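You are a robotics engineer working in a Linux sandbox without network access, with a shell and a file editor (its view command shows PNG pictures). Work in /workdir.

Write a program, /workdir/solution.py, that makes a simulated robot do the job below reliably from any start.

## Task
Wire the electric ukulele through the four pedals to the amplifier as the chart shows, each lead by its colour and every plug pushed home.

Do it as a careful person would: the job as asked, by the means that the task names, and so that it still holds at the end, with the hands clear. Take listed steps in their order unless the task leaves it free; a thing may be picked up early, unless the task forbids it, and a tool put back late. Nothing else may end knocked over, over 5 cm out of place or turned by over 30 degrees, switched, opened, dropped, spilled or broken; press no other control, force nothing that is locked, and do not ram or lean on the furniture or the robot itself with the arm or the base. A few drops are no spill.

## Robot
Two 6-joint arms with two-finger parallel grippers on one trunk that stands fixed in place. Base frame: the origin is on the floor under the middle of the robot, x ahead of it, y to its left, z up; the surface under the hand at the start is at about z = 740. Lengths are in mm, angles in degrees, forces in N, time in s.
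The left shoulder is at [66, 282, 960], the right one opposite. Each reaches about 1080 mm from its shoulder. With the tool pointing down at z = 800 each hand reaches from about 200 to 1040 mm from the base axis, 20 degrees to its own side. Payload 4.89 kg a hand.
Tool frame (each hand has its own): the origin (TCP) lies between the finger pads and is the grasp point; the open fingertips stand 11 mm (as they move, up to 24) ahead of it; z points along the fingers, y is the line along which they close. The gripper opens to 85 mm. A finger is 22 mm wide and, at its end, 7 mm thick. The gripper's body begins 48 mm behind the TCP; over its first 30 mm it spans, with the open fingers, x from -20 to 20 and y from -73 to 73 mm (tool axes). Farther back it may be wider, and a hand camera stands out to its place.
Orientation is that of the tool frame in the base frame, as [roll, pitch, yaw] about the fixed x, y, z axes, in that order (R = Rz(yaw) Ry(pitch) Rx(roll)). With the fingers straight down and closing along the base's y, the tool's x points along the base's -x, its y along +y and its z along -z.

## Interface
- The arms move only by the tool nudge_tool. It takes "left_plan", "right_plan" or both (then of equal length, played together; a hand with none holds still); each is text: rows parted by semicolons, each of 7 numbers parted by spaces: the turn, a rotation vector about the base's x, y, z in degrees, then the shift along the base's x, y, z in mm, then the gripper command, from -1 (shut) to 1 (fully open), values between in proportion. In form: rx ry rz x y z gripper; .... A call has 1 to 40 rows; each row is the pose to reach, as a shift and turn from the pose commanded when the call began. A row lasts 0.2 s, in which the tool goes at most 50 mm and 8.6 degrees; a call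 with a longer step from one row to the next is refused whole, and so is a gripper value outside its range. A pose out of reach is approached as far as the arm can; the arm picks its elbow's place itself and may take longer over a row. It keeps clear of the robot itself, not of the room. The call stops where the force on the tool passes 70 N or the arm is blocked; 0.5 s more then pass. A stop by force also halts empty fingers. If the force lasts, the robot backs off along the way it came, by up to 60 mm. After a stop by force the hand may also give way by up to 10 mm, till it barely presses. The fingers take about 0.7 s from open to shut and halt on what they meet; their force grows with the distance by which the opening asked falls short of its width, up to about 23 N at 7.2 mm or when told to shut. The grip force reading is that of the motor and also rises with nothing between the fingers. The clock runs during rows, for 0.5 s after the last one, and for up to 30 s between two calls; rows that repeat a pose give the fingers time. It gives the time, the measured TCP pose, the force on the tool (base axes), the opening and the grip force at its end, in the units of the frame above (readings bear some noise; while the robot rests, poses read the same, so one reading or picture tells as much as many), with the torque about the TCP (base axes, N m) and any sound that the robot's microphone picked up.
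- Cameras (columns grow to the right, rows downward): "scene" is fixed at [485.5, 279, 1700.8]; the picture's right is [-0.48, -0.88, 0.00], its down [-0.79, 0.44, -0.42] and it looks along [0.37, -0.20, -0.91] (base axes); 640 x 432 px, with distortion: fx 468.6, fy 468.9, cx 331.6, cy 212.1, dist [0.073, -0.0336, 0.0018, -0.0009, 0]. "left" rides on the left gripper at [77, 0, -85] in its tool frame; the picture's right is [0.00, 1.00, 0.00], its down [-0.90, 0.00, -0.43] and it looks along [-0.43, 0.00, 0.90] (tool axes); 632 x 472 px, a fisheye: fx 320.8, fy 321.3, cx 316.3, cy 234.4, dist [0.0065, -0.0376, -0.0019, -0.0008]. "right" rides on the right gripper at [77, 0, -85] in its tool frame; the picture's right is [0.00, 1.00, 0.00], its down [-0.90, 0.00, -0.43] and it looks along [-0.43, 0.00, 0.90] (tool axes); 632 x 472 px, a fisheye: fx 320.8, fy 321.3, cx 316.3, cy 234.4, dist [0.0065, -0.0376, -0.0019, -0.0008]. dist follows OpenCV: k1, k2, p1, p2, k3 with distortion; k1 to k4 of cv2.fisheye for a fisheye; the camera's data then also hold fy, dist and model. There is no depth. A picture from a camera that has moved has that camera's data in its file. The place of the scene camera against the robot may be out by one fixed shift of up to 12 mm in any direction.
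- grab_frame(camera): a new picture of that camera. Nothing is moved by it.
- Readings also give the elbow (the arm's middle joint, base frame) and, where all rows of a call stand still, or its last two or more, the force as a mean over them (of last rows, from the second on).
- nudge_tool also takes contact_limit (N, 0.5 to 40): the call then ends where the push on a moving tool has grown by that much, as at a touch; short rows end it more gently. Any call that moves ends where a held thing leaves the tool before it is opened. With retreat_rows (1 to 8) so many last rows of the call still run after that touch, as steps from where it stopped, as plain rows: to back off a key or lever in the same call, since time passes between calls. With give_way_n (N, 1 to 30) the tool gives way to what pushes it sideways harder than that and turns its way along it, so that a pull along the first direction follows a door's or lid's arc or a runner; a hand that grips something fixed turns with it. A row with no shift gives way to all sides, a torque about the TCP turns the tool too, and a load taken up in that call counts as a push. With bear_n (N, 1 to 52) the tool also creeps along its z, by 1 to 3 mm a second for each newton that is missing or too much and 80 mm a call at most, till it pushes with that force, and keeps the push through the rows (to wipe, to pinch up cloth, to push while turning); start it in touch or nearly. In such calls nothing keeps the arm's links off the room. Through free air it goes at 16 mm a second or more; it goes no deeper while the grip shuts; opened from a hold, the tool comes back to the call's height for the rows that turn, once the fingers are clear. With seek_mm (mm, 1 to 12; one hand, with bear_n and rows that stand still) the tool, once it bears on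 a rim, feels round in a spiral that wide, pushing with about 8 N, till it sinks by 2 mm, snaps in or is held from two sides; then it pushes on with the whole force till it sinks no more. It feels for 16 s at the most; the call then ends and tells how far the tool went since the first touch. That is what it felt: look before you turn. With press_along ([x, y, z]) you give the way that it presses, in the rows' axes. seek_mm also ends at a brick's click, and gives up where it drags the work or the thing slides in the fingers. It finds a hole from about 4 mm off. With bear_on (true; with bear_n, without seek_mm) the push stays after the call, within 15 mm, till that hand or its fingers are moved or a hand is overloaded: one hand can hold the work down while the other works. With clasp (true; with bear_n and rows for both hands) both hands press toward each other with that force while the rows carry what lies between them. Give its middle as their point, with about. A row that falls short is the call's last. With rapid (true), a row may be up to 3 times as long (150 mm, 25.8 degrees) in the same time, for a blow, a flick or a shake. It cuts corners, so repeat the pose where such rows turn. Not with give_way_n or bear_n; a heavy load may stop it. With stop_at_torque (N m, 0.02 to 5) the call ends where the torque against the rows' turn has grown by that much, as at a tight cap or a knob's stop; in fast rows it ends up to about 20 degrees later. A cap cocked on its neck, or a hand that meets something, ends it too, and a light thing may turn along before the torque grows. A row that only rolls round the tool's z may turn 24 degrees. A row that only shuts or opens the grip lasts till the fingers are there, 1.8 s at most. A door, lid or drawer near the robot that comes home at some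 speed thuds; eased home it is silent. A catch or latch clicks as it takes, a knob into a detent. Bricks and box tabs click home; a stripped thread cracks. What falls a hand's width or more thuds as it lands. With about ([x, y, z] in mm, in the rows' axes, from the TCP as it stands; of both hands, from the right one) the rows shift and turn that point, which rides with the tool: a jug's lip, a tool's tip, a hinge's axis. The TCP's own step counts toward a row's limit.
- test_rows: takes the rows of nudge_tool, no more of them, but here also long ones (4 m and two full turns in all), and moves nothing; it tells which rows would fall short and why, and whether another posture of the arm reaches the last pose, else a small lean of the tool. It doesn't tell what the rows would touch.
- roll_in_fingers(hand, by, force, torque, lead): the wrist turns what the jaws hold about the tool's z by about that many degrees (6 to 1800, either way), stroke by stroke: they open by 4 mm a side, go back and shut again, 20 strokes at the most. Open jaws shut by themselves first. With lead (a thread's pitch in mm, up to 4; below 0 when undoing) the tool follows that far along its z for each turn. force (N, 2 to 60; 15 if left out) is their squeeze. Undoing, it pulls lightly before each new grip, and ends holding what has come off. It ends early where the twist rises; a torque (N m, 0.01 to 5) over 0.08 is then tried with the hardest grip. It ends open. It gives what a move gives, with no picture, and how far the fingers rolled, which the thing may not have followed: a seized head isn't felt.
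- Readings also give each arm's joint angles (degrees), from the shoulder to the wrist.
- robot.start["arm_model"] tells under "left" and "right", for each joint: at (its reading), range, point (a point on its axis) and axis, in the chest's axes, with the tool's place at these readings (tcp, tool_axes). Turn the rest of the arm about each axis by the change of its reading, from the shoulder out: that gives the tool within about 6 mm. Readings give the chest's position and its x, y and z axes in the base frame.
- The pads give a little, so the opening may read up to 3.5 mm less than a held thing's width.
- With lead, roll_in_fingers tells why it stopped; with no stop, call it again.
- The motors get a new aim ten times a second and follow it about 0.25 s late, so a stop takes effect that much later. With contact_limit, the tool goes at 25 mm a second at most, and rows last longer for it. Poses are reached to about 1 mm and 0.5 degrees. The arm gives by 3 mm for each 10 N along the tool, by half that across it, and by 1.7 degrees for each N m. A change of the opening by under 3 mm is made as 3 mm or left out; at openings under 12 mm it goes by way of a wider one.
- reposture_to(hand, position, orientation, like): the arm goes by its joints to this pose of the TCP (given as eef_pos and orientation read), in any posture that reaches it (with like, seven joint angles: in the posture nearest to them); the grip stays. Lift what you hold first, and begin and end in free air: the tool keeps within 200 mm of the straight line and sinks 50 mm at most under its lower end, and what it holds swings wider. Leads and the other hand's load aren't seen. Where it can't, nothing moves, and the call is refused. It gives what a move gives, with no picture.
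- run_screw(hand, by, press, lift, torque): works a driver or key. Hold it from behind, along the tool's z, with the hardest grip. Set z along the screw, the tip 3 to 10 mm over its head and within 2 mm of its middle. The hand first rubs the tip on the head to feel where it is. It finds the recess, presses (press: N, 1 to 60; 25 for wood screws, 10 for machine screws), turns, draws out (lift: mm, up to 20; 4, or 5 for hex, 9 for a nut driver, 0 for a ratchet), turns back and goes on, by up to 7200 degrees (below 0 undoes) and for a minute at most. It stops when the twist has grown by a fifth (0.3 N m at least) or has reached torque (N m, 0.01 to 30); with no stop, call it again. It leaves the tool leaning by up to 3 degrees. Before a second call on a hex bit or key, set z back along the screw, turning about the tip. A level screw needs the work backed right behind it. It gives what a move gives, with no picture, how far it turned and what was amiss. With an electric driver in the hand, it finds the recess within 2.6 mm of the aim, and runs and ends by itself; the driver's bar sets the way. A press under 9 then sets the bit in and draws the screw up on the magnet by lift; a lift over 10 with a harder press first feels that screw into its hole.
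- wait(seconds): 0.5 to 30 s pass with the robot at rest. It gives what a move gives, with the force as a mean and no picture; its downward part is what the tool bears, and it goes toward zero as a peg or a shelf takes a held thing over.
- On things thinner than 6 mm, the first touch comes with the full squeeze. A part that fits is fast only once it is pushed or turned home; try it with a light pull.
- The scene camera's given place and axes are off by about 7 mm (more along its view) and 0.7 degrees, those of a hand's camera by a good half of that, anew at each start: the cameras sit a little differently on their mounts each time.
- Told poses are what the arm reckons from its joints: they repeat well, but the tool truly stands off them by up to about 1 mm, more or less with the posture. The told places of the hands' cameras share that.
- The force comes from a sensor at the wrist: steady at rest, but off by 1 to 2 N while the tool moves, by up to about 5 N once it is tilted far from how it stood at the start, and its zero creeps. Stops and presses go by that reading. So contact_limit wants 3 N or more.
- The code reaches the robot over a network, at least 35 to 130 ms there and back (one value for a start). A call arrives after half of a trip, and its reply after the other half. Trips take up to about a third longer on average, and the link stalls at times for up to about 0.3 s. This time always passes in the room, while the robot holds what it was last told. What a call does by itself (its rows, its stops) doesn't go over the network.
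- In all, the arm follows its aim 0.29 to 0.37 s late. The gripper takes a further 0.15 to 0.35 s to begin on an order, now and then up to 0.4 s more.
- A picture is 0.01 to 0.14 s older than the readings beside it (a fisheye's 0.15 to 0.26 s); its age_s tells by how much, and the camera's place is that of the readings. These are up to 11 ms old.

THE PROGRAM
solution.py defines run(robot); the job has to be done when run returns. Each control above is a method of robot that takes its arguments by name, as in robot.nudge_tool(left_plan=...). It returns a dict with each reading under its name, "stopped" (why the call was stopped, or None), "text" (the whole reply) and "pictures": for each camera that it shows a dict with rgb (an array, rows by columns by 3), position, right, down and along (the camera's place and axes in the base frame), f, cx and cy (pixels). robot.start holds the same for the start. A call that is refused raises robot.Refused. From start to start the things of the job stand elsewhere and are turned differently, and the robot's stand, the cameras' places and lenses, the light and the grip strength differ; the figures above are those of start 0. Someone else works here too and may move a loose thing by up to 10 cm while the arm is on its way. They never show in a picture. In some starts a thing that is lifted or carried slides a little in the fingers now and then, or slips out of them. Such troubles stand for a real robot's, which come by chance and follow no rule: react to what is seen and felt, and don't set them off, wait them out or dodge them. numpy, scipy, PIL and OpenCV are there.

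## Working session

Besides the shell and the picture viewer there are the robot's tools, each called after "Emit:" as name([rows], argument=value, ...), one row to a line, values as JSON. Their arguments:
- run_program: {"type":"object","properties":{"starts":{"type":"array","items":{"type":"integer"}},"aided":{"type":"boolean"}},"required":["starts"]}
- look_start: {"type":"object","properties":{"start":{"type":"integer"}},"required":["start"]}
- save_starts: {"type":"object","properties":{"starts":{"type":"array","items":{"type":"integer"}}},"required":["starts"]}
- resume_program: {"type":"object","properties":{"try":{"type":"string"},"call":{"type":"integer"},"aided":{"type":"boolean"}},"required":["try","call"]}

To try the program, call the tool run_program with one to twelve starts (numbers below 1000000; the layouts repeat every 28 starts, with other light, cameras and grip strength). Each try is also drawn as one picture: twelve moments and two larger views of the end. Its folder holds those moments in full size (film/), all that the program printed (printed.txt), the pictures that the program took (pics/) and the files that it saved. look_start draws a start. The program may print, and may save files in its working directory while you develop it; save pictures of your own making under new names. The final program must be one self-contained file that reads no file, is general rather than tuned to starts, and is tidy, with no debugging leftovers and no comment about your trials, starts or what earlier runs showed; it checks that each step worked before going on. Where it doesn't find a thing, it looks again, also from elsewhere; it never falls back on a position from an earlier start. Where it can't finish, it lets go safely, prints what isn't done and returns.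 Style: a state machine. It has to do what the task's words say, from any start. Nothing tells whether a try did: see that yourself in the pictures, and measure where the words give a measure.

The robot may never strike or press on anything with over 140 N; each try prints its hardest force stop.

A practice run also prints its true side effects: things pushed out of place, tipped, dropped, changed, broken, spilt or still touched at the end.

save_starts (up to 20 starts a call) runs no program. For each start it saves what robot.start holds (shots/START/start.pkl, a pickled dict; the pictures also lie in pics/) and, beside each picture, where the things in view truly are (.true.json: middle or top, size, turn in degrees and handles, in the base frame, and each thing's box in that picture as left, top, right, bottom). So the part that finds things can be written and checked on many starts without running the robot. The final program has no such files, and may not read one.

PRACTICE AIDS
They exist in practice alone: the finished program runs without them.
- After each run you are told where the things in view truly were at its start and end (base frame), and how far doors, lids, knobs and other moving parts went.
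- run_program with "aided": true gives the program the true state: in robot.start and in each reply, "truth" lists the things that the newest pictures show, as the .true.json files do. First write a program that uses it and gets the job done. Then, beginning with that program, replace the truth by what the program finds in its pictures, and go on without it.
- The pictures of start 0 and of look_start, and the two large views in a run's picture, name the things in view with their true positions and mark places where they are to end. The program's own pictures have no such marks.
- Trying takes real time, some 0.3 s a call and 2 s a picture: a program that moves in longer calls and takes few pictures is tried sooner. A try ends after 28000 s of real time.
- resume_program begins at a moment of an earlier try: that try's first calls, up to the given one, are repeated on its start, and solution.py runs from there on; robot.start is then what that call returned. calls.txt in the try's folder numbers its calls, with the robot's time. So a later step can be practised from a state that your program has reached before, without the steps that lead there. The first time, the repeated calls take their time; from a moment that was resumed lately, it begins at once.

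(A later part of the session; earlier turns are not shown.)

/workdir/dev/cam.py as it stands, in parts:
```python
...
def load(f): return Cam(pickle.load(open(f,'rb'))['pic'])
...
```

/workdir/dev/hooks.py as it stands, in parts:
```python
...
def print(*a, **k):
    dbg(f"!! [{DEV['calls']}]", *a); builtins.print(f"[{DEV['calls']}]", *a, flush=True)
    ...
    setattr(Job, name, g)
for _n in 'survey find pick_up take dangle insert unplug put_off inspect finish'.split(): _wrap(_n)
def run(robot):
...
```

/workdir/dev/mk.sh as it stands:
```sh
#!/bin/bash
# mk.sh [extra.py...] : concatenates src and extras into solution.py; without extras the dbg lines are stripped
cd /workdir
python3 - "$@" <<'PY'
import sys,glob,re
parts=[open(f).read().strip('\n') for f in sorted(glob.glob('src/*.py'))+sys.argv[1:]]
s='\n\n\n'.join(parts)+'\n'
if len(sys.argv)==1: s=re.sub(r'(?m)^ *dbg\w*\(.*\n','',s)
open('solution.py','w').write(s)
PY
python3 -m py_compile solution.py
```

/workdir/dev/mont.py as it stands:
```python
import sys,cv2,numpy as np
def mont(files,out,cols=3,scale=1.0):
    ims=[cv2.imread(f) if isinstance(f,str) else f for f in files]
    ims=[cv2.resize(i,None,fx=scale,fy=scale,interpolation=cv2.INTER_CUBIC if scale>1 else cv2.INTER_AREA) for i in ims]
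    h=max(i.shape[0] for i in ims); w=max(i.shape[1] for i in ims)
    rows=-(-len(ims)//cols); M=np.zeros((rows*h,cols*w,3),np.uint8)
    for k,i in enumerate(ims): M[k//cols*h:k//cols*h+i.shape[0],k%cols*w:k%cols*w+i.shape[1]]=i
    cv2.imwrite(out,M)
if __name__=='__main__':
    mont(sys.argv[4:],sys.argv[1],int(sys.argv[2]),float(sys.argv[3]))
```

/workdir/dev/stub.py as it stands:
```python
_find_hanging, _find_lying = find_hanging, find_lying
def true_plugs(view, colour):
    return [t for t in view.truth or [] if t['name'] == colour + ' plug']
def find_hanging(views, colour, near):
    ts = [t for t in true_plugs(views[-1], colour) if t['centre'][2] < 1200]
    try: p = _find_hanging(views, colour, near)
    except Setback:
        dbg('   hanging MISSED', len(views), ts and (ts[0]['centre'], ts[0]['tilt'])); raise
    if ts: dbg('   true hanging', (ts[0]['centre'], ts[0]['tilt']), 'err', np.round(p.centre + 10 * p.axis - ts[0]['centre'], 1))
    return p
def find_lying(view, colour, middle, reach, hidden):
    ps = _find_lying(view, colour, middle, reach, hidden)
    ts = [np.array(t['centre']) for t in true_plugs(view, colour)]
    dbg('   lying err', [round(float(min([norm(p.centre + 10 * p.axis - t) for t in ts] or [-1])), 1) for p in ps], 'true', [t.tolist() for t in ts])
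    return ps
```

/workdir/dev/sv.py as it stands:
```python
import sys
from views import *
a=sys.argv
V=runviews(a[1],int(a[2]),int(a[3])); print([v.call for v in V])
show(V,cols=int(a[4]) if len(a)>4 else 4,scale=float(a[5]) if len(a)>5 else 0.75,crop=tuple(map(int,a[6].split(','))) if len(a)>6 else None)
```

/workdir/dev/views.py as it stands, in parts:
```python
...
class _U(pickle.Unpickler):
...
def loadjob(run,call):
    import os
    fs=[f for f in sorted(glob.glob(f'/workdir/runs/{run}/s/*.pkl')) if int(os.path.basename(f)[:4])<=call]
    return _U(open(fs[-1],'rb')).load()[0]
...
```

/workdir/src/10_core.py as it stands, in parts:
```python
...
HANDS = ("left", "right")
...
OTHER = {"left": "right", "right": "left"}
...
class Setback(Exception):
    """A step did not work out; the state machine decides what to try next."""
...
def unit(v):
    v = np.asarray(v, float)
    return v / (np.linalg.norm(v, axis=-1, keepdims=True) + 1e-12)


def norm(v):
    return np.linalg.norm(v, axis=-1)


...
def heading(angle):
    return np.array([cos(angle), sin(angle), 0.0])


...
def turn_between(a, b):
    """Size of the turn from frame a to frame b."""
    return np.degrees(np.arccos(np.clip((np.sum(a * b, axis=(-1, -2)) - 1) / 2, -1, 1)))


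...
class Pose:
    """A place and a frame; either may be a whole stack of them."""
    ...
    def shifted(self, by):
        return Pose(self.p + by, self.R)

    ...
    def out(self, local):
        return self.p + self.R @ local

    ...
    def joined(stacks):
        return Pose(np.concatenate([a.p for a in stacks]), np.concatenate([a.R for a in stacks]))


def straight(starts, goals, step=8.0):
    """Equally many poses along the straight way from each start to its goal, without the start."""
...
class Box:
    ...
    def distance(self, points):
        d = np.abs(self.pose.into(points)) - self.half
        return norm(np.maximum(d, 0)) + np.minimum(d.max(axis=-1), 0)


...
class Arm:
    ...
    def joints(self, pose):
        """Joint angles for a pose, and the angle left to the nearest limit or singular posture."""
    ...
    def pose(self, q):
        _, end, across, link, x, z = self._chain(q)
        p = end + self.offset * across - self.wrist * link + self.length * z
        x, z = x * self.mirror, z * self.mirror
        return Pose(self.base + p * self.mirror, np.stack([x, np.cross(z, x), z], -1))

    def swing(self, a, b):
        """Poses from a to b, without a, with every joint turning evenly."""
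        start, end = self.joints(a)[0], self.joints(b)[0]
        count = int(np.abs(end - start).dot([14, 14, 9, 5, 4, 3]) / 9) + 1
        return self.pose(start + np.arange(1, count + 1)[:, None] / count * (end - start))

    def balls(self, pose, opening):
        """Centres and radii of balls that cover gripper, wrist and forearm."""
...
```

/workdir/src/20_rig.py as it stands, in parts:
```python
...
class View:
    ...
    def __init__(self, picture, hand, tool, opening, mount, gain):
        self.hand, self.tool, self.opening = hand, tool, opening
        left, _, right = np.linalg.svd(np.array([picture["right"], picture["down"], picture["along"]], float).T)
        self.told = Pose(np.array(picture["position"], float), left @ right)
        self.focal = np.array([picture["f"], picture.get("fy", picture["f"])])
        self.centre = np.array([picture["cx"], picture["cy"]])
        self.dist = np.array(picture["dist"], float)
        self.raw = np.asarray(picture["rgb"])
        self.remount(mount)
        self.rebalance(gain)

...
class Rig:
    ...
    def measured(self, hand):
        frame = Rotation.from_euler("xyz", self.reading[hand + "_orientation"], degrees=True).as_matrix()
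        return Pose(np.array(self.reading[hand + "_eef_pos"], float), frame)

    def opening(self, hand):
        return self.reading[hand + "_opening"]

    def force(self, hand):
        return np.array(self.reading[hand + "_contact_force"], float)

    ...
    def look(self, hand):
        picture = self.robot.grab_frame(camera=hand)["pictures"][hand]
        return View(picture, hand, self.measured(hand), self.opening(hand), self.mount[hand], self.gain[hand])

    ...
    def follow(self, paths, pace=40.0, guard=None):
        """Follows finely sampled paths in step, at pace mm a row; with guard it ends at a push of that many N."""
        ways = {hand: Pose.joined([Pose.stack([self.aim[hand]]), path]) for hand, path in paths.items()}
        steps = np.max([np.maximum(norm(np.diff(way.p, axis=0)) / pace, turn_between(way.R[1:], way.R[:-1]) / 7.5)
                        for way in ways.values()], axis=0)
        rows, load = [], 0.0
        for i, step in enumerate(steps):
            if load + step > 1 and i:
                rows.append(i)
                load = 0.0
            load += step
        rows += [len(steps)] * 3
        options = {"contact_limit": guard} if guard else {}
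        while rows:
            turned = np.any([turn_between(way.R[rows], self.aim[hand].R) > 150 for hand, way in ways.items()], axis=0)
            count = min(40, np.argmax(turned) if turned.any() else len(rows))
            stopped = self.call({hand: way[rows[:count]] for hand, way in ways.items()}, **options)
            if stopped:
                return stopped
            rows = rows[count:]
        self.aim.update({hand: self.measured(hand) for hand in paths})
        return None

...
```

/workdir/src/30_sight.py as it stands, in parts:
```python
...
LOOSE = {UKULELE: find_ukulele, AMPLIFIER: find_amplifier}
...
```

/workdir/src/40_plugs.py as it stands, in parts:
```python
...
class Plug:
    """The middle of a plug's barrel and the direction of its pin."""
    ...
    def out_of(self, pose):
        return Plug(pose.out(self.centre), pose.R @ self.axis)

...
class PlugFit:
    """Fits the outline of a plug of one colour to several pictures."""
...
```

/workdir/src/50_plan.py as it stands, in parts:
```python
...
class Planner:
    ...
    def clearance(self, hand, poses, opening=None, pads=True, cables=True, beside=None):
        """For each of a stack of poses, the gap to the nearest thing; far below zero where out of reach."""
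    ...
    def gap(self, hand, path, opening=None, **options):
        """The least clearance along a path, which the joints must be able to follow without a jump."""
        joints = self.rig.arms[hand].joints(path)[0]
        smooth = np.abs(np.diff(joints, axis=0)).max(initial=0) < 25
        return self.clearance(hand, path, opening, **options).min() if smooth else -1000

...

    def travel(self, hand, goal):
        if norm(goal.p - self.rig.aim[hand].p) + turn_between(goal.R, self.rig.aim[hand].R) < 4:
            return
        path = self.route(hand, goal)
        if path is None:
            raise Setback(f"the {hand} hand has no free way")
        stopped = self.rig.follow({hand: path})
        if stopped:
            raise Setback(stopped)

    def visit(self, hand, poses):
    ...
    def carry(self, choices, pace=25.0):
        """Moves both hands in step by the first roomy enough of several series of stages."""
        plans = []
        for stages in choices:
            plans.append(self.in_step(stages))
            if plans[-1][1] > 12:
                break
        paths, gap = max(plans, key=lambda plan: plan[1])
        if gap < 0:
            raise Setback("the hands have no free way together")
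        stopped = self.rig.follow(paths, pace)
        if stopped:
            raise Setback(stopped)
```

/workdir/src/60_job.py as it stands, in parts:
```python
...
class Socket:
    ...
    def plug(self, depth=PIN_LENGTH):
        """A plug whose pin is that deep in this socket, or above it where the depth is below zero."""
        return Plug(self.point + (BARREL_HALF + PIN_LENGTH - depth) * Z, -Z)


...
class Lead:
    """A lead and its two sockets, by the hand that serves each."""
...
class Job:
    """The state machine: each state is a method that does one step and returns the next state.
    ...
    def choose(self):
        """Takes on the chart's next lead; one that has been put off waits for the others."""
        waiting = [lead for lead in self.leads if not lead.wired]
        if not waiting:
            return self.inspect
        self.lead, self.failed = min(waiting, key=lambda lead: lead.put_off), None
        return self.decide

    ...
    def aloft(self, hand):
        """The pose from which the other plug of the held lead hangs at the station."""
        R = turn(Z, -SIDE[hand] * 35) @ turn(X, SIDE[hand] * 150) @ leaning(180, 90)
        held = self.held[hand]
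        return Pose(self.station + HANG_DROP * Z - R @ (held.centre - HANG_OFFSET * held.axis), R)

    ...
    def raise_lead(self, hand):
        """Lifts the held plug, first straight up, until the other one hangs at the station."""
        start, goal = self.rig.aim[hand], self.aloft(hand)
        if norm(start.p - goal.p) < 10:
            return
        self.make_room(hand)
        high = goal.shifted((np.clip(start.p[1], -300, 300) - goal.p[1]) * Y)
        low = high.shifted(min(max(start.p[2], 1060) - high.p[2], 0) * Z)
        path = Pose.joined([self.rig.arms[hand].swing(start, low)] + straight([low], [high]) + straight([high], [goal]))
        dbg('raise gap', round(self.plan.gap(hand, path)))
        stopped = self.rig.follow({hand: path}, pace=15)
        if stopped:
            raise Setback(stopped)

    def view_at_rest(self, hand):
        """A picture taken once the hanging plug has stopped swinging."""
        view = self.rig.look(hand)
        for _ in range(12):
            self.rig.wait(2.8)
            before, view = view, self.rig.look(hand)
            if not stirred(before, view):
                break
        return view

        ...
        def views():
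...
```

```bash
cd /workdir; cat > dev/fake.py <<'E'
import views,sys,random,time,collections; from views import *
start=pickle.load(open('../shots/0/start.pkl','rb'))
class Refused(Exception): pass
class Fake:
    Refused=Refused
    def __init__(s,rig,p):
        s.start=start; s.pose=dict(rig.aim); s.open={h:85. for h in HANDS}; s.p=p; s.calls=0; s.job=None; s.far=0
    def read(s,**k):
        s.calls+=1
        d=dict(stopped=None); d.update(k)
        for h in HANDS:
            d[h+'_eef_pos']=s.pose[h].p; d[h+'_orientation']=Rotation.from_matrix(s.pose[h].R).as_euler('xyz',degrees=True); d[h+'_opening']=s.open[h]; d[h+'_contact_force']=[0,0,0]
        return d
    def wait(s,seconds): return s.read()
    def nudge_tool(s,**k):
        j=s.job; extra={}
        for h in HANDS:
            if h+'_plan' in k:
                T=np.array([[float(x) for x in r.split()] for r in k[h+'_plan'].split(';')]); assert len(T)<=40
                Rs=Rotation.from_rotvec(np.vstack([[0,0,0],T[:,:3]]),degrees=True).as_matrix(); P=np.vstack([[0,0,0],T[:,3:6]])
                assert norm(np.diff(P,axis=0)).max()<=50 and turn_between(Rs[1:],Rs[:-1]).max()<=8.6,(norm(np.diff(P,axis=0)).max(),turn_between(Rs[1:],Rs[:-1]).max())
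                way=Pose(s.pose[h].p+P,Rs@s.pose[h].R)
                if j.rig.arms[h].joints(way)[1].min()<-3: STAT['unreach '+ST[0]]+=1
                g=j.plan.clearance(h,way,pads=False,cables=False,beside=s.pose[OTHER[h]]).min()
                if -900<g<0 and len([x for x in k if 'plan' in x])==1: STAT['touch '+ST[0]]+=1; print('touch',ST[0],round(g))
                s.pose[h]=way[-1]; a=(T[-1,6]+1)*42.5
                if a>1: s.open[h]=a
                elif s.open[h]>20: s.open[h]=0 if random.random()<s.p else (j.pinch.width if ST[0]=='pick_up' else 14)
                elif random.random()<s.p/5 and norm(P[-1])>20: s.open[h]=random.choice([0,0,5]); extra['stopped']='left the tool'
                if 'seek_mm' in k:
                    r=random.random(); extra['stopped']='seek'
                    s.pose[h]=s.pose[h].shifted(-Z*(5 if r<s.p else 18 if r<2*s.p else 35))
                    if r>=2*s.p: extra['heard']='snap'
                if k.get('contact_limit')==32: s.pose[h]=s.pose[h].shifted(6*Z); extra['heard']='snap' if random.random()>.3 else None
        ends=[j.held[h].out_of(s.pose[h]).centre if j.held[h] and s.open[h]>2 else j.lead.sockets[h].plug().centre if j.lead.sockets[h].filled else None for h in HANDS]
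        if all(e is not None for e in ends) and not j.lead.wired: FAR[ST[0]]=max(FAR[ST[0]],round(norm(ends[0]-ends[1])))
        return s.read(**extra)
    def grab_frame(s,camera):
        pic=dict(start['pictures'][camera]); t=s.pose[camera]; pic['position']=t.out([77,0,-85])
        for n,v in (('right',[0,1,0]),('down',[-.9,0,-.43]),('along',[-.43,0,.9])): pic[n]=t.R@v
        return dict(pictures={camera:pic})
STAT=collections.Counter(); FAR=collections.Counter(); ST=['']
P=float(sys.argv[1]); LY={}
def fl(view,colour,middle,reach,hidden):
    if random.random()<P: return []
    if colour not in LY or reach>100 and random.random()<.2:
        a=heading(random.gauss(180,25)); LY[colour]=Plug(np.array([random.uniform(810,950),random.uniform(-250,250),747]),a)
    return [LY[colour]]
def fh(V,c,around):
    if random.random()<P: raise Setback('hang unseen')
    return Plug(around+np.random.normal(size=3)*[15,15,8],unit(-Z+np.random.normal(size=3)*.04))
views.find_lying=fl; views.find_hanging=fh; views.find_held=lambda v,c,h:h; views.socket_marks=lambda *a:[]; views.stirred=lambda a,b:False
PlugFit.__init__=lambda s,*a,**k:None; PlugFit.refine=lambda s,p,*a:p
for n in 'find pick_up take dangle insert unplug put_off inspect finish'.split():
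    def w(f,n):
        def g(self): ST[0]=n; STAT[n]+=1; return f(self)
        g.__name__=n; return g
    setattr(Job,n,w(getattr(Job,n),n))
def pr(*a): STAT[' '.join(map(str,a))[:70].replace('left','*').replace('right','*').replace('red','C').replace('yellow','C').replace('green','C').replace('blue','C').replace('white','C')]+=1
views.print=pr
for seed in range(int(sys.argv[2])):
    random.seed(seed); np.random.seed(seed); LY.clear()
    run=['015_start0','015_start3','015_start10','015_start13','015_start26','015_start43'][seed%6]
    fs=sorted(glob.glob(f'../runs/{run}/s/*choose.pkl')); old=views._U(open(fs[0],'rb')).load()[0]
    r=Fake(old.rig,P); j=Job(r); r.job=j; j.rig.aim=dict(old.rig.aim); j.rig.reading=r.read(); j.plan.solid=old.plan.solid; j.station=old.station
    j.leads=[Lead(l.colour,l.sockets) for l in old.leads]; j.survey=lambda: j.choose
    def loose(d):
        def f(v,near):
            if random.random()<P: raise Setback('loose unseen')
            return near,j.plan.solid[d]
        return f
    for d in LOOSE: LOOSE[d]=loose(d)
    t=time.time(); j.run(); print(run,r.calls,j.setbacks,round(time.time()-t))
for k,v in sorted(STAT.items()): print(v,k)
print(FAR)
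E
dev/py fake.py 0 3; dev/py fake.py 0.15 12
```

```text
015_start0 258 0 6
015_start3 260 0 6
015_start10 265 0 6
3 All leads are wiC.
15 dangle
15 find
3 finish
30 insert
3 inspect
15 pick_up
30 take
Counter({'dangle': 342, 'insert': 244})
015_start0 315 3 7
015_start3 458 12 10
015_start10 344 7 8
015_start13 410 6 10
015_start26 319 2 8
015_start43 328 4 8
015_start0 380 7 9
015_start3 374 7 9
015_start10 357 5 7
015_start13 424 9 9
015_start26 343 6 8
015_start43 556 17 11
12 All leads are wiC.
76 dangle
10 dangle: * the tool
83 find
12 finish
153 insert
16 insert: * the tool
4 insert: the * hand has missed the C plug
5 insert: the C plug has slipped in the * hand
12 inspect
83 pick_up
8 pick_up: no C plug is seen where a hand can take it
9 pick_up: the * hand has missed the C plug
2 put_off
186 take
5 take: * the tool
27 take: the * hand has missed the C plug
8 unplug
1 unplug: the * hand has missed the C plug
4 unreach take
Counter({'dangle': 343, 'unplug': 313, 'insert': 258})
```

```bash
cd /workdir; sed -i "s/if j.rig.arms\[h\].joints(way)\[1\].min()<-3: STAT\['unreach '+ST\[0\]\]+=1/if j.rig.arms[h].joints(way)[1].min()<-3: STAT['unreach '+ST[0]]+=1; i=j.rig.arms[h].joints(way)[1].argmin(); print('unreach',h,bool(j.held[h]),way.p[0].round(),way.p[i].round(),way.p[-1].round(),j.rig.arms[h].joints(way[i])[0].round(),j.held[h] and j.held[h].centre.round())/" dev/fake.py; dev/py fake.py 0.15 24 | grep -v ^015 | tail -50
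```

```text
unreach right True [ 889.  235. 1057.] [ 890.  231. 1223.] [ 890.  199. 1332.] [  30.   78.    0.  168.   85. -150.] [ 4.  0. 16.]
unreach right True [ 890.  199. 1332.] [ 890.  199. 1332.] [ 890.    2. 1332.] [  28.   71.    0.  161.   83. -150.] [ 4.  0. 16.]
unreach right True [ 857.  287. 1054.] [ 859.  280. 1161.] [ 859.  256. 1332.] [  34.   83.    0.  173.   89. -150.] [ 4.  0. 17.]
unreach right True [ 859.  256. 1332.] [ 859.  256. 1332.] [ 859.    2. 1332.] [  32.   71.    0.  161.   87. -150.] [ 4.  0. 17.]
unreach right True [706. 329. 981.] [ 850.  305. 1056.] [ 850.  305. 1056.] [  35.   88.    3.  177.   90. -139.] [ 4. -0. 17.]
unreach right True [ 850.  305. 1056.] [ 857.  300. 1068.] [ 857.  276. 1332.] [  35.   89.    0.  179.   90. -150.] [ 4. -0. 17.]
unreach right True [ 857.  276. 1332.] [ 857.  276. 1332.] [ 857.    2. 1332.] [  34.   71.    0.  161.   89. -150.] [ 4. -0. 17.]
unreach right True [ 852.  232. 1053.] [ 854.  229. 1332.] [ 854.  198. 1332.] [  31.   71.    0.  161.   86. -150.] [ 4. -0. 17.]
touch pick_up 0
touch pick_up 0
touch pick_up 0
24 All leads are wiC.
151 dangle
18 dangle: * the tool
177 find
24 finish
299 insert
31 insert: * the tool
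8 insert: the * hand has missed the C plug
6 insert: the C plug has slipped in the * hand
24 inspect
177 pick_up
13 pick_up: no C plug is seen where a hand can take it
26 pick_up: the * hand has missed the C plug
7 put_off
1 put_off: * the tool
373 take
11 take: * the tool
1 take: the * hand cannot get to the hanging C plug
58 take: the * hand has missed the C plug
3 touch pick_up
14 unplug
1 unplug: the * hand has missed the C plug
8 unreach take
Counter({'dangle': 355, 'unplug': 313, 'insert': 258})
```

```bash
cd /workdir; python3 - <<'E'
p='src/60_job.py'; s=open(p).read()
a=s.index("        high = goal.shifted((np.clip(start.p[1]"); b=s.index("    def view_at_rest")
s=s[:a]+'''        for share in (1, 0.6, 0.3, 0):
            high = goal.shifted(share * (np.clip(start.p[1], -300, 300) - goal.p[1]) * Y)
            low = high.shifted(min(max(start.p[2], 1060) - high.p[2], 0) * Z)
            path = Pose.joined([self.rig.arms[hand].swing(start, low)] + straight([low], [high]) + straight([high], [goal]))
            if self.plan.gap(hand, path, cables=False) > 0:
                return self.plan.go({hand: path}, pace=15)
        raise Setback(f"the {hand} hand cannot lift the lead")

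'''+s[b:]
open(p,'w').write(s)
p='src/50_plan.py'; s=open(p).read()
s=s.replace('''        stopped = self.rig.follow({hand: path})
        if stopped:
            raise Setback(stopped)
''','''        self.go({hand: path})
''').replace('''        stopped = self.rig.follow(paths, pace)
        if stopped:
            raise Setback(stopped)''','''        self.go(paths, pace)''').replace('''    def travel(self, hand, goal):
''','''    def go(self, paths, pace=40.0):
        stopped = self.rig.follow(paths, pace)
        if stopped:
            raise Setback(stopped)

    def travel(self, hand, goal):
''')
open(p,'w').write(s)
E
dev/py fake.py 0.15 24 | grep -v ^015 | tail -30;  dev/mk.sh dev/stub.py dev/hooks.py
```

```text
touch pick_up 0
touch pick_up 0
touch pick_up 0
24 All leads are wiC.
151 dangle
18 dangle: * the tool
177 find
24 finish
299 insert
31 insert: * the tool
8 insert: the * hand has missed the C plug
6 insert: the C plug has slipped in the * hand
24 inspect
177 pick_up
13 pick_up: no C plug is seen where a hand can take it
26 pick_up: the * hand has missed the C plug
7 put_off
1 put_off: * the tool
373 take
11 take: * the tool
1 take: the * hand cannot get to the hanging C plug
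58 take: the * hand has missed the C plug
3 touch pick_up
14 unplug
1 unplug: the * hand has missed the C plug
Counter({'dangle': 355, 'unplug': 313, 'insert': 258})
```

Emit:
run_program(starts=[0,10,26,43,34,39], aided=true)

```text
start 0: the program ran to its end; ended at 830 s after 411 calls; force stops 0; side effects: none; picture: runs/017_start0/film.png
truly, at the start (base frame, mm): red lead middle [943.0, -7.0, 744.0]; red plug middle [836.0, 40.0, 747.0], turned -103.0 degrees; red plug middle [825.0, -8.0, 747.0], turned -99.0 degrees; yellow lead middle [1018.0, 212.0, 744.0]; yellow plug middle [908.0, 214.0, 747.0], turned -91.0 degrees; yellow plug middle [907.0, 164.0, 747.0], turned -91.0 degrees; green lead middle [937.0, -42.0, 744.0]; green plug middle [821.0, -58.0, 747.0], turned -69.0 degrees; green plug middle [837.0, -105.0, 747.0], turned -71.0 degrees; blue lead middle [920.0, 232.0, 743.0]; blue plug middle [800.0, 229.0, 747.0], turned -60.0 degrees; blue plug middle [825.0, 186.0, 747.0], turned -60.0 degrees; white lead middle [922.0, 97.0, 743.0]; white plug middle [811.0, 136.0, 747.0], turned -97.0 degrees; white plug middle [805.0, 86.0, 747.0], turned -97.0 degrees; practice amplifier middle [729.0, -255.0, 795.0], turned -81.0 degrees
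truly, at the end (base frame, mm): red lead middle [691.0, 386.0, 896.0]; red plug middle [714.0, 443.0, 782.0], turned 25.0 degrees; red plug middle [713.0, 333.0, 796.0], turned -122.0 degrees; yellow lead middle [743.0, 181.0, 857.0]; yellow plug middle [713.0, 73.0, 796.0], turned -101.0 degrees; yellow plug middle [713.0, 277.0, 796.0], turned 71.0 degrees; green lead middle [759.0, 105.0, 829.0]; green plug middle [713.0, 203.0, 796.0], turned 173.0 degrees; green plug middle [713.0, 17.0, 796.0], turned -34.0 degrees; blue lead middle [750.0, 56.0, 860.0]; blue plug middle [713.0, -57.0, 796.0], turned -128.0 degrees; blue plug middle [713.0, 147.0, 796.0], turned 62.0 degrees; white lead middle [739.0, -129.0, 916.0]; white plug middle [757.0, -216.0, 844.0], turned -131.0 degrees; white plug middle [713.0, -113.0, 796.0], turned 90.0 degrees; practice amplifier middle [729.0, -255.0, 795.0], turned -81.0 degrees
[411] All leads are wired.
[411] END time 829.7 real 1356

start 10: the program ran to its end; ended at 833 s after 416 calls; force stops 0; side effects: none; picture: runs/017_start10/film.png
truly, at the start (base frame, mm): red lead middle [972.0, -52.0, 743.0]; red plug middle [855.0, -66.0, 747.0], turned -74.0 degrees; red plug middle [872.0, -114.0, 747.0], turned -69.0 degrees; yellow lead middle [1009.0, 247.0, 743.0]; yellow plug middle [893.0, 234.0, 747.0], turned -71.0 degrees; yellow plug middle [909.0, 186.0, 747.0], turned -71.0 degrees; green lead middle [1006.0, -163.0, 743.0]; green plug middle [889.0, -172.0, 747.0], turned -74.0 degrees; green plug middle [903.0, -220.0, 747.0], turned -74.0 degrees; blue lead middle [1009.0, 126.0, 743.0]; blue plug middle [892.0, 126.0, 747.0], turned -77.0 degrees; blue plug middle [903.0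, 77.0, 747.0], turned -77.0 degrees; white lead middle [965.0, 22.0, 743.0]; white plug middle [848.0, 39.0, 747.0], turned -89.0 degrees; white plug middle [852.0, -11.0, 747.0], turned -83.0 degrees; practice amplifier middle [773.0, -356.0, 795.0], turned -75.0 degrees
truly, at the end (base frame, mm): red lead middle [754.0, 296.0, 898.0]; red plug middle [778.0, 344.0, 782.0], turned -53.0 degrees; red plug middle [763.0, 233.0, 796.0], turned 148.0 degrees; yellow lead middle [726.0, 71.0, 833.0]; yellow plug middle [763.0, 177.0, 796.0], turned 59.0 degrees; yellow plug middle [763.0, -27.0, 796.0], turned -120.0 degrees; green lead middle [722.0, 15.0, 838.0]; green plug middle [763.0, 103.0, 796.0], turned -7.0 degrees; green plug middle [763.0, -83.0, 796.0], turned 155.0 degrees; blue lead middle [737.0, -58.0, 884.0]; blue plug middle [763.0, 47.0, 796.0], turned 58.0 degrees; blue plug middle [763.0, -157.0, 796.0], turned -126.0 degrees; white lead middle [746.0, -257.0, 920.0]; white plug middle [763.0, -213.0, 796.0], turned 66.0 degrees; white plug middle [796.0, -315.0, 844.0], turned -122.0 degrees; practice amplifier middle [773.0, -356.0, 795.0], turned -75.0 degrees
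[416] All leads are wired.
[416] END time 833.0 real 1302

start 26: the program ran to its end; ended at 821 s after 403 calls; force stops 0; side effects: none; picture: runs/017_start26/film.png
truly, at the start (base frame, mm): red lead middle [948.0, -92.0, 743.0]; red plug middle [835.0, -59.0, 747.0], turned -94.0 degrees; red plug middle [831.0, -109.0, 747.0], turned -94.0 degrees; yellow lead middle [922.0, 189.0, 743.0]; yellow plug middle [812.0, 230.0, 747.0], turned -98.0 degrees; yellow plug middle [805.0, 181.0, 747.0], turned -98.0 degrees; green lead middle [968.0, -189.0, 743.0]; green plug middle [859.0, -163.0, 747.0], turned -90.0 degrees; green plug middle [859.0, -213.0, 747.0], turned -90.0 degrees; blue lead middle [963.0, 105.0, 743.0]; blue plug middle [849.0, 123.0, 747.0], turned -89.0 degrees; blue plug middle [849.0, 73.0, 747.0], turned -89.0 degrees; white lead middle [912.0, -13.0, 743.0]; white plug middle [802.0, 29.0, 747.0], turned -99.0 degrees; white plug middle [794.0, -21.0, 747.0], turned -99.0 degrees; electric ukulele middle [919.0, 374.0, 763.0], turned 173.0 degrees
truly, at the end (base frame, mm): red lead middle [688.0, 294.0, 897.0]; red plug middle [699.0, 349.0, 782.0], turned -53.0 degrees; red plug middle [713.0, 233.0, 796.0], turned 145.0 degrees; yellow lead middle [744.0, 84.0, 869.0]; yellow plug middle [713.0, -27.0, 796.0], turned -124.0 degrees; yellow plug middle [713.0, 177.0, 796.0], turned 71.0 degrees; green lead middle [658.0, 13.0, 851.0]; green plug middle [713.0, 103.0, 796.0], turned 2.0 degrees; green plug middle [713.0, -83.0, 796.0], turned 147.0 degrees; blue lead middle [682.0, -60.0, 880.0]; blue plug middle [713.0, 47.0, 796.0], turned 63.0 degrees; blue plug middle [713.0, -157.0, 796.0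], turned -131.0 degrees; white lead middle [673.0, -248.0, 915.0]; white plug middle [713.0, -213.0, 796.0], turned -8.0 degrees; white plug middle [692.0, -333.0, 844.0], turned 145.0 degrees; practice amplifier middle [663.0, -370.0, 795.0], turned -84.0 degrees
[403] All leads are wired.
[403] END time 821.0 real 1264

start 43: the program ran to its end; ended at 968 s after 458 calls; force stops 0; side effects: none; picture: runs/017_start43/film.png
truly, at the start (base frame, mm): red lead middle [965.0, -98.0, 743.0]; red plug middle [877.0, -19.0, 747.0], turned -120.0 degrees; red plug middle [853.0, -64.0, 747.0], turned -118.0 degrees; yellow lead middle [984.0, 307.0, 743.0]; yellow plug middle [871.0, 274.0, 747.0], turned -62.0 degrees; yellow plug middle [895.0, 230.0, 747.0], turned -62.0 degrees; green lead middle [963.0, -150.0, 745.0]; green plug middle [849.0, -118.0, 747.0], turned -98.0 degrees; green plug middle [847.0, -171.0, 747.0], turned -91.0 degrees; blue lead middle [987.0, 116.0, 748.0]; blue plug middle [876.0, 175.0, 747.0], turned -111.0 degrees; blue plug middle [878.0, 115.0, 747.0], turned -107.0 degrees; white lead middle [950.0, 99.0, 746.0]; white plug middle [841.0, 101.0, 748.0], turned 82.0 degrees; white plug middle [837.0, 69.0, 747.0], turned 107.0 degrees; practice amplifier middle [681.0, -295.0, 795.0], turned -92.0 degrees
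truly, at the end (base frame, mm): red lead middle [679.0, 346.0, 894.0]; red plug middle [694.0, 402.0, 782.0], turned -43.0 degrees; red plug middle [713.0, 283.0, 796.0], turned 145.0 degrees; yellow lead middle [677.0, 122.0, 833.0]; yellow plug middle [713.0, 227.0, 796.0], turned 58.0 degrees; yellow plug middle [713.0, 23.0, 796.0], turned -121.0 degrees; green lead middle [672.0, 65.0, 836.0]; green plug middle [713.0, 153.0, 796.0], turned 10.0 degrees; green plug middle [713.0, -33.0, 796.0], turned 139.0 degrees; blue lead middle [683.0, -9.0, 878.0]; blue plug middle [713.0, 97.0, 796.0], turned 78.0 degrees; blue plug middle [713.0, -107.0, 796.0], turned -126.0 degrees; white lead middle [667.0, -203.0, 905.0]; white plug middle [715.0, -262.0, 844.0], turned 47.0 degrees; white plug middle [713.0, -163.0, 796.0], turned -120.0 degrees; practice amplifier middle [681.0, -295.0, 795.0], turned -92.0 degrees
[332] pick_up: something is in the way of the left hand's fingers
[345] pick_up: something is in the way of the left hand's fingers
[358] pick_up: something is in the way of the left hand's fingers
[458] All leads are wired.
[458] END time 968.4 real 1469

start 34: the program ran to its end; ended at 890 s after 448 calls; force stops 0; side effects: none; picture: runs/017_start34/film.png
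truly, at the start (base frame, mm): red lead middle [949.0, -163.0, 745.0]; red plug middle [832.0, -174.0, 747.0], turned -75.0 degrees; red plug middle [845.0, -220.0, 747.0], turned -69.0 degrees; yellow lead middle [927.0, 127.0, 743.0]; yellow plug middle [810.0, 136.0, 747.0], turned -82.0 degrees; yellow plug middle [816.0, 87.0, 747.0], turned -82.0 degrees; green lead middle [913.0, -298.0, 743.0]; green plug middle [799.0, -268.0, 747.0], turned -93.0 degrees; green plug middle [796.0, -318.0, 747.0], turned -93.0 degrees; blue lead middle [920.0, 2.0, 743.0]; blue plug middle [809.0, 43.0, 747.0], turned -98.0 degrees; blue plug middle [803.0, -7.0, 747.0], turned -98.0 degrees; white lead middle [909.0, -158.0, 743.0]; white plug middle [826.0, -75.0, 747.0], turned -118.0 degrees; white plug middle [798.0, -117.0, 747.0], turned -124.0 degrees; practice amplifier middle [743.0, -440.0, 795.0], turned -70.0 degrees
truly, at the end (base frame, mm): red lead middle [668.0, 185.0, 894.0]; red plug middle [676.0, 236.0, 782.0], turned -44.0 degrees; red plug middle [713.0, 133.0, 796.0], turned 136.0 degrees; yellow lead middle [745.0, -17.0, 840.0]; yellow plug middle [713.0, -127.0, 796.0], turned -121.0 degrees; yellow plug middle [713.0, 77.0, 796.0], turned 59.0 degrees; green lead middle [758.0, -92.0, 863.0]; green plug middle [713.0, -183.0, 796.0], turned 153.0 degrees; green plug middle [713.0, 3.0, 796.0], turned -12.0 degrees; blue lead middle [752.0, -160.0, 871.0]; blue plug middle [713.0, -257.0, 796.0], turned 115.0 degrees; blue plug middle [713.0, -53.0, 796.0], turned -28.0 degrees; white lead middle [721.0, -330.0, 923.0]; white plug middle [713.0, -313.0, 796.0], turned -51.0 degrees; white plug middle [762.0, -397.0, 844.0], turned 152.0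 degrees; practice amplifier middle [743.0, -440.0, 795.0], turned -70.0 degrees
[271] take: the left hand cannot lift the lead
[271] take: the left hand cannot lift the lead
[271] take: the left hand cannot lift the lead
[448] All leads are wired.
[448] END time 889.9 real 1402

start 39: the program ran to its end; ended at 794 s after 402 calls; force stops 0; side effects: none; picture: runs/017_start39/film.png
truly, at the start (base frame, mm): red lead middle [922.0, -143.0, 743.0]; red plug middle [805.0, -123.0, 747.0], turned -87.0 degrees; red plug middle [808.0, -173.0, 747.0], turned -87.0 degrees; yellow lead middle [952.0, 192.0, 743.0]; yellow plug middle [836.0, 214.0, 747.0], turned -88.0 degrees; yellow plug middle [838.0, 164.0, 747.0], turned -88.0 degrees; green lead middle [951.0, -255.0, 743.0]; green plug middle [838.0, -219.0, 747.0], turned -96.0 degrees; green plug middle [833.0, -269.0, 747.0], turned -96.0 degrees; blue lead middle [914.0, 34.0, 743.0]; blue plug middle [818.0, 104.0, 747.0], turned -114.0 degrees; blue plug middle [799.0, 57.0, 747.0], turned -114.0 degrees; white lead middle [970.0, -69.0, 746.0]; white plug middle [855.0, -54.0, 747.0], turned 79.0 degrees; white plug middle [865.0, -102.0, 748.0], turned 114.0 degrees; practice amplifier middle [715.0, -407.0, 795.0], turned -80.0 degrees
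truly, at the end (base frame, mm): red lead middle [695.0, 244.0, 898.0]; red plug middle [709.0, 296.0, 782.0], turned -57.0 degrees; red plug middle [713.0, 183.0, 796.0], turned 156.0 degrees; yellow lead middle [677.0, 22.0, 832.0]; yellow plug middle [713.0, 127.0, 796.0], turned 70.0 degrees; yellow plug middle [713.0, -77.0, 796.0], turned -128.0 degrees; green lead middle [673.0, -35.0, 838.0]; green plug middle [713.0, 53.0, 796.0], turned -7.0 degrees; green plug middle [713.0, -133.0, 796.0], turned 156.0 degrees; blue lead middle [686.0, -109.0, 884.0]; blue plug middle [713.0, -3.0, 796.0], turned 62.0 degrees; blue plug middle [713.0, -207.0, 796.0], turned -128.0 degrees; white lead middle [784.0, -301.0, 879.0]; white plug middle [713.0, -263.0, 796.0], turned -142.0 degrees; white plug middle [741.0, -368.0, 844.0], turned -33.0 degrees; practice amplifier middle [715.0, -407.0, 795.0], turned -80.0 degrees
[402] All leads are wired.
[402] END time 793.6 real 1316
```

```bash
cd /workdir; sed -n '/find white/,/take white/p' runs/017_start43/log.txt | cut -c1-200; echo ------; grep -n -B14 -A32 "cannot lift" runs/017_start34/log.txt | head -70 | cut -c1-200; echo; grep -h -E "PRESSED|LOST" runs/017_*/log.txt; grep -h PUSHED runs/017_*/log.txt | grep -v snap; grep -h calibration runs/017_*/log.txt
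```

```text
[318] t=666 real=1155 find white
   lying err [19.6] true [[826.0, 80.0, 747.0], [803.0, 83.0, 747.0]]
pinch left 14.9 [829.5  90.2 747.2] 14.0 [ 2.2 -3.4 18.5]
   lying err [1.2, 0.7] true [[826.0, 80.0, 747.0], [803.0, 83.0, 747.0]]
pinch left 17.9 [831.   88.4 747.2] 14.0 [ 3.3 -2.2 18.5]
[325] t=681 real=1167 pick_up white
   lying err [0.4, 0.8] true [[826.0, 80.0, 747.0], [803.0, 83.0, 747.0]]
pinch left 17.6 [832.   88.1 747.2] 14.0 [ 3.2 -2.4 18.5]
   [331]  stopped in row 7 (left hand): the force on the tool changed by as much as was asked; the commanded pose now lies on the row's line, as far along as the tool got
!! [332] pick_up: something is in the way of the left hand's fingers
[332] t=696 real=1178 find white
   lying err [] true [[826.0, 80.0, 747.0], [801.0, 84.0, 747.0]]
   lying err [2.1, 1.4] true [[826.0, 80.0, 747.0], [801.0, 84.0, 747.0]]
pinch left 19.4 [804.2  94.1 747.6] 14.0 [-3.5  1.9 18.5]
[339] t=712 real=1193 pick_up white
   lying err [0.7, 0.9] true [[826.0, 80.0, 747.0], [801.0, 84.0, 747.0]]
pinch left 19.4 [805.   93.  747.4] 14.0 [-3.5  1.9 18.5]
   [344]  stopped in row 6 (left hand): the force on the tool changed by as much as was asked; the commanded pose now lies on the row's line, as far along as the tool got
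!! [345] pick_up: something is in the way of the left hand's fingers
[345] t=726 real=1204 find white
   lying err [5.8] true [[827.0, 79.0, 747.0], [801.0, 84.0, 747.0]]
pinch left 10.5 [807.5  98.2 747.2] 6.0 [ -6.3 -29.4  18.5]
   lying err [2.0, 1.1] true [[827.0, 79.0, 747.0], [801.0, 84.0, 747.0]]
pinch left 12.8 [831.8  87.6 747.1] 6.0 [-16.8 -23.7  18.5]
[352] t=742 real=1216 pick_up white
   lying err [0.4, 0.6] true [[827.0, 79.0, 747.0], [801.0, 84.0, 747.0]]
pinch left 13.0 [832.9  87.1 747.2] 6.0 [-17.7 -22.9  18.5]
   [357]  stopped in row 5 (left hand): the force on the tool changed by as much as was asked; the commanded pose now lies on the row's line, as far along as the tool got
!! [358] pick_up: something is in the way of the left hand's fingers
[358] t=755 real=1226 put_off white
[358] t=755 real=1226 find white
   lying err [6.7] true [[827.0, 79.0, 747.0], [801.0, 84.0, 747.0]]
pinch left 10.7 [807.8  99.  747.2] 6.0 [-13.1 -25.9  18.5]
   lying err [2.5, 1.1] true [[827.0, 79.0, 747.0], [801.0, 84.0, 747.0]]
pinch left 9.7 [803.7  94.2 748. ] 6.0 [-11.  -21.4  20.3]
   lying err [17.2] true [[827.0, 79.0, 747.0], [801.0, 84.0, 747.0]]
pinch left 15.2 [831.6  84.5 748.5] 6.0 [14.4 25.2 18.5]
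[368] t=778 real=1245 pick_up white
   lying err [2.1, 1.9] true [[827.0, 79.0, 747.0], [801.0, 84.0, 747.0]]
pinch left 8.4 [804.9  94.5 747.2] 6.0 [-11.5 -21.2  20.3]
closed left 6.4 [-28.1  -0.2  15.2] [0.974 0.002 0.225]
[378] t=807 real=1266 take white
------
72-[246] t=487 real=888 insert green
73-hold [-1.1 -0.1  1.4] [-0.2 -1.   0.6] 0.56 0.56
74-marks [(array([-0.1, -0.3,  0. ]), np.float64(0.99))]
75-PUSHED green right -150 0 depth 31.2 snap [ 3.  -0.3 -0.2] [[-0.7, -0.5, -19.1]]
76-[256] t=506 real=917 find blue
77-   lying err [1.4] true [[809.0, 43.0, 747.0], [803.0, -7.0, 747.0]]
78-pinch right 10.1 [812.6 -10.  747.2] 14.0 [ 4.2 -4.7 20.3]
79-   lying err [0.5, 1.1] true [[809.0, 43.0, 747.0], [803.0, -7.0, 747.0]]
80-pinch left 17.8 [818.5  41.5 747.2] 14.0 [ 4.9 -0.5 20.3]
81-[263] t=521 real=932 pick_up blue
82-   lying err [0.4, 0.8] true [[809.0, 43.0, 747.0], [803.0, -7.0, 747.0]]
83-pinch left 16.6 [819.1  41.3 747.4] 14.0 [ 5.4  3.2 20.3]
84-closed left 14.4 [ 0.7 -3.6 20.8] [ 0.963 -0.006  0.271]
85-[271] t=537 real=947 take blue
86:!! [271] take: the left hand cannot lift the lead
87-[271] t=537 real=947 take blue
88:!! [271] take: the left hand cannot lift the lead
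89-[271] t=537 real=947 take blue
90:!! [271] take: the left hand cannot lift the lead
91-[271] t=537 real=947 put_off blue
92-[274] t=545 real=957 find white
93-   lying err [1.8, 1.0] true [[826.0, -75.0, 747.0], [798.0, -117.0, 747.0]]
94-pinch right 21.6 [835.5 -80.5 747.2] 14.0 [ 0.   0.  18.5]
95-[277] t=552 real=963 pick_up white
96-   lying err [1.4] true [[826.0, -75.0, 747.0], [798.0, -117.0, 747.0]]
97-pinch right 19.4 [ 807.6 -121.9  747.3] 14.0 [ 4.1 -2.7 20.3]
98-closed right 14.4 [ 0.6  0.  21. ] [0.969 0.    0.248]
99-[285] t=569 real=983 take white
100-   true hanging ([840.0, 5.0, 965.0], 2) err [-0.2 -0.3 -2.1]
101-moved [-0.1 -0.2  0.4] [839.5   4.8 973.4] [ 0.031  0.009 -0.999]
102-closed left 14.4 [ 3.7 -0.1 16.2] [ 0.646 -0.006  0.763]
103-[305] t=614 real=1049 dangle white
104-[309] t=625 real=1064 take white
105-   true hanging ([821.0, -3.0, 965.0], 6) err [ 0.7  0.2 -1.7]
106-moved [-1.1 -0.9  0.5] [821.   -2.6 973.8] [-0.012 -0.112 -0.994]
107-closed right 14.4 [ 3.9  0.6 17.9] [0.646 0.005 0.763]
108-[325] t=648 real=1092 insert white
109-hold [ 0.4 -0.2 -0.3] [ 0.5 -0.7 -0.4] 0.5 0.5
110-marks [(array([-3.4, -0.2,  0. ]), np.float64(0.89))]
111-PUSHED white left 150 0 depth 30.9 snap [-0.2  0.9  1.6] [[-0.2, 0.1, -19.2]]
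112-[337] t=680 real=1137 insert white
113-relocated [ 1.3 -0.4 -0. ]
114-hold [-1.3 -0.4  1.1] [-0.5 -0.7  0.4] 0.55 0.55
115-marks [(array([-1.4, -0.4,  0. ]), np.float64(0.87))]
116-PUSHED white right -150 0 depth 21.4 None [ 1.9 -0.2 -1.7] [[-0.5, -0.3, -8.2]]
117-closed right 14.4 [ 3.9  0.  16.1] [ 0.645 -0.     0.764]
118-   [349] snap None
119-PRESSED 21.2 31.8 True [-0.4  3.7  7.3]
120-[354] t=712 real=1176 find blue
121-   lying err [0.5] true [[847.0, 28.0, 747.0], [828.0, -4.0, 747.0]]
122-pinch right 19.8 [837.7  -7.  747.2] 14.0 [ 0.   0.  18.5]

PRESSED 21.2 31.8 True [-0.4  3.7  7.3]
PUSHED white right -150 0 depth 21.4 None [ 1.9 -0.2 -1.7] [[-0.5, -0.3, -8.2]]
calibration 73 0.21 [-2.   1.4  2.3  0.   0.2  0.2 -1.3 -0.7 -1.8  0.   0.  -0.2]
calibration 74 0.31 [-0.6  3.8 -2.7 -0.3 -0.   0.2  0.8 -3.   2.5 -0.   0.3 -0. ]
calibration 71 0.3 [ 2.8  3.1  0.1  0.2  0.2  0.1 -1.7  2.2  8.  -0.5 -0.2 -0.1]
calibration 77 0.29 [ 2.4  0.2  4.   0.4  0.3 -0.3 -3.  -0.9  0.1  0.1  0.6 -0.9]
calibration 72 0.23 [ -4.1   3.4 -15.2   0.1   0.3   0.1  -1.9  -0.2   5.4  -0.    0.   -0.1]
calibration 70 0.27 [ -1.4   0.5 -12.4  -0.1   0.1   0.3   4.1  -0.1   2.7   0.4   0.    0.6]
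```

```bash
cd /workdir; dev/py sv.py 017_start43 322 372 3 1.0 100,0,530,330
```

```text
[325, 328, 335, 339, 342, 348, 352, 355, 361, 365, 368, 372]
```

View /tmp/a.png

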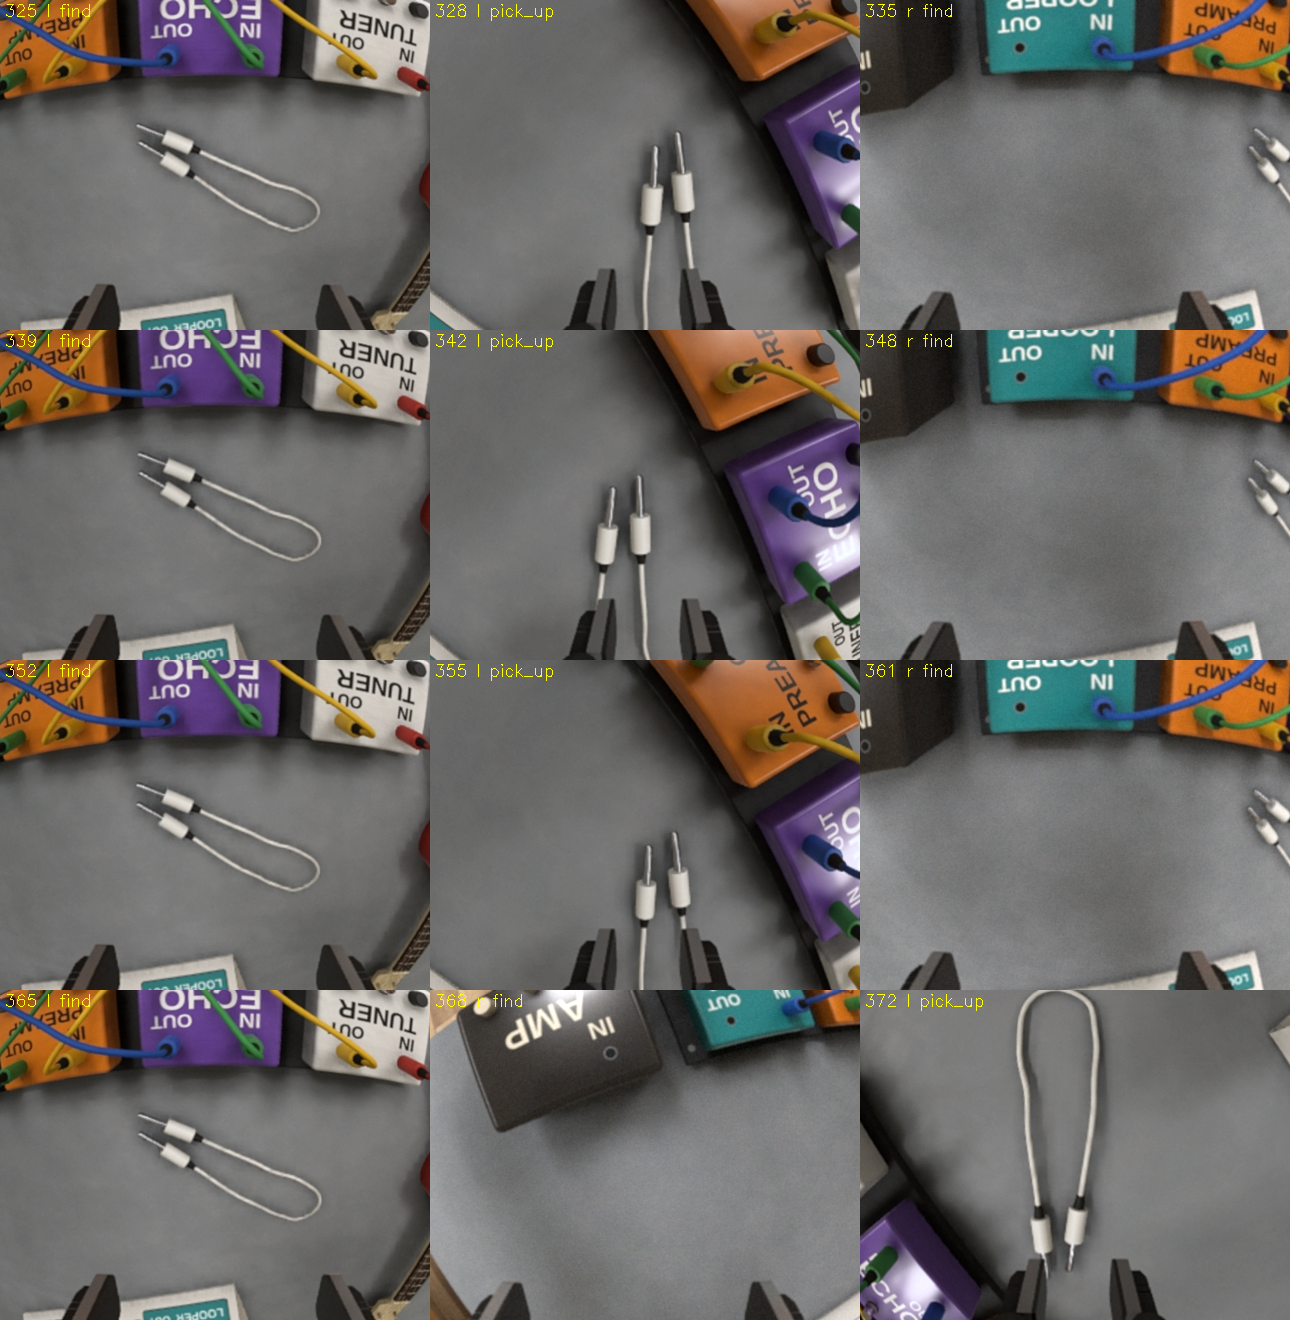

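```bash
cd /workdir; cat > /tmp/x2.py <<'E'
from views import *
j=loadjob('017_start34',271); hand='left'; rig=j.rig
start,goal=rig.aim[hand],j.aloft(hand)
print(start.p.round(),rig.arms[hand].joints(start), rig.aim['right'].p.round())
for share in (1,0):
    high = goal.shifted(share * (np.clip(start.p[1], -300, 300) - goal.p[1]) * Y)
    low = high.shifted(min(max(start.p[2], 1060) - high.p[2], 0) * Z)
    path = Pose.joined([rig.arms[hand].swing(start, low)] + straight([low], [high]) + straight([high], [goal]))
    g=j.plan.clearance(hand,path,cables=False); i=g.argmin(); print(g.round()[::8],i,len(g),path.p[i].round(),rig.arms[hand].joints(path[i]))
    c,r=rig.arms[hand].balls(path[i],14)
    print({k:round((b.distance(c)-r).min()) for k,b in j.plan.solid.items()})
print(j.plan.solid['chart'])
E
dev/py /tmp/x2.py; grep -h "raise gap" runs/015_*/printed.txt | wc -l
```

```text
[824.  45. 878.] (array([16.54865932, 71.20890957, 13.1624098 , 72.2228147 , 88.05055274,
        8.06274012]), np.float64(-0.8375901983177041)) [ 600. -400. 1080.]
[-1000.   108.   108.   107.   107.   107.   108.   110.   112.   115.
   118.   122.   127.   132.   138.   144.   146.   140.   133.   127.
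   121.   115.   109.   104.    99.    94.    91.    87.    85.    83.
    83.    83.    84.   118.   176.   235.   296.   357.] 0 300 [826.  44. 878.] (array([16.52283351, 71.12943205, 13.43112314, 72.80492938, 87.9612581 ,
        7.45480651]), np.float64(-0.5688768635672865))
{'table': 113, 'white': 101, 'purple': 99, 'orange': 170, 'teal': 268, 'chart': 241, 'red': 159, 'black': 353, ('red', 'right'): 117, ('red', 'left'): 218, ('yellow', 'left'): 97, ('yellow', 'right'): 171, ('green', 'left'): 97, ('green', 'right'): 212}
[-1000.   108.   108.   107.   107.   107.   108.   110.   113.   115.
   119.   123.   128.   134.   140.   147.   144.   137.   131.   124.
   118.   112.   106.   101.    96.    91.    87.    84.    81.    80.
    79.    79.   107.   165.   225.   287.   348.] 0 291 [826.  44. 878.] (array([16.52930182, 71.13035752, 13.43183038, 72.81743226, 87.96597036,
        7.43798621]), np.float64(-0.5681696182346592))
{'table': 113, 'white': 101, 'purple': 99, 'orange': 170, 'teal': 268, 'chart': 241, 'red': 159, 'black': 353, ('red', 'right'): 117, ('red', 'left'): 218, ('yellow', 'left'): 97, ('yellow', 'right'): 171, ('green', 'left'): 97, ('green', 'right'): 212}
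Box(pose=Pose(p=array([1163.45044689, -144.3990441 ,  874.23393759]), R=array([[ 0.86128123, -0.10452846,  0.49726095],
       [ 0.0905243 ,  0.9945219 ,  0.05226423],
       [-0.5       ,  0.        ,  0.8660254 ]])), half=array([  1.5, 210. , 155. ]))
26
```

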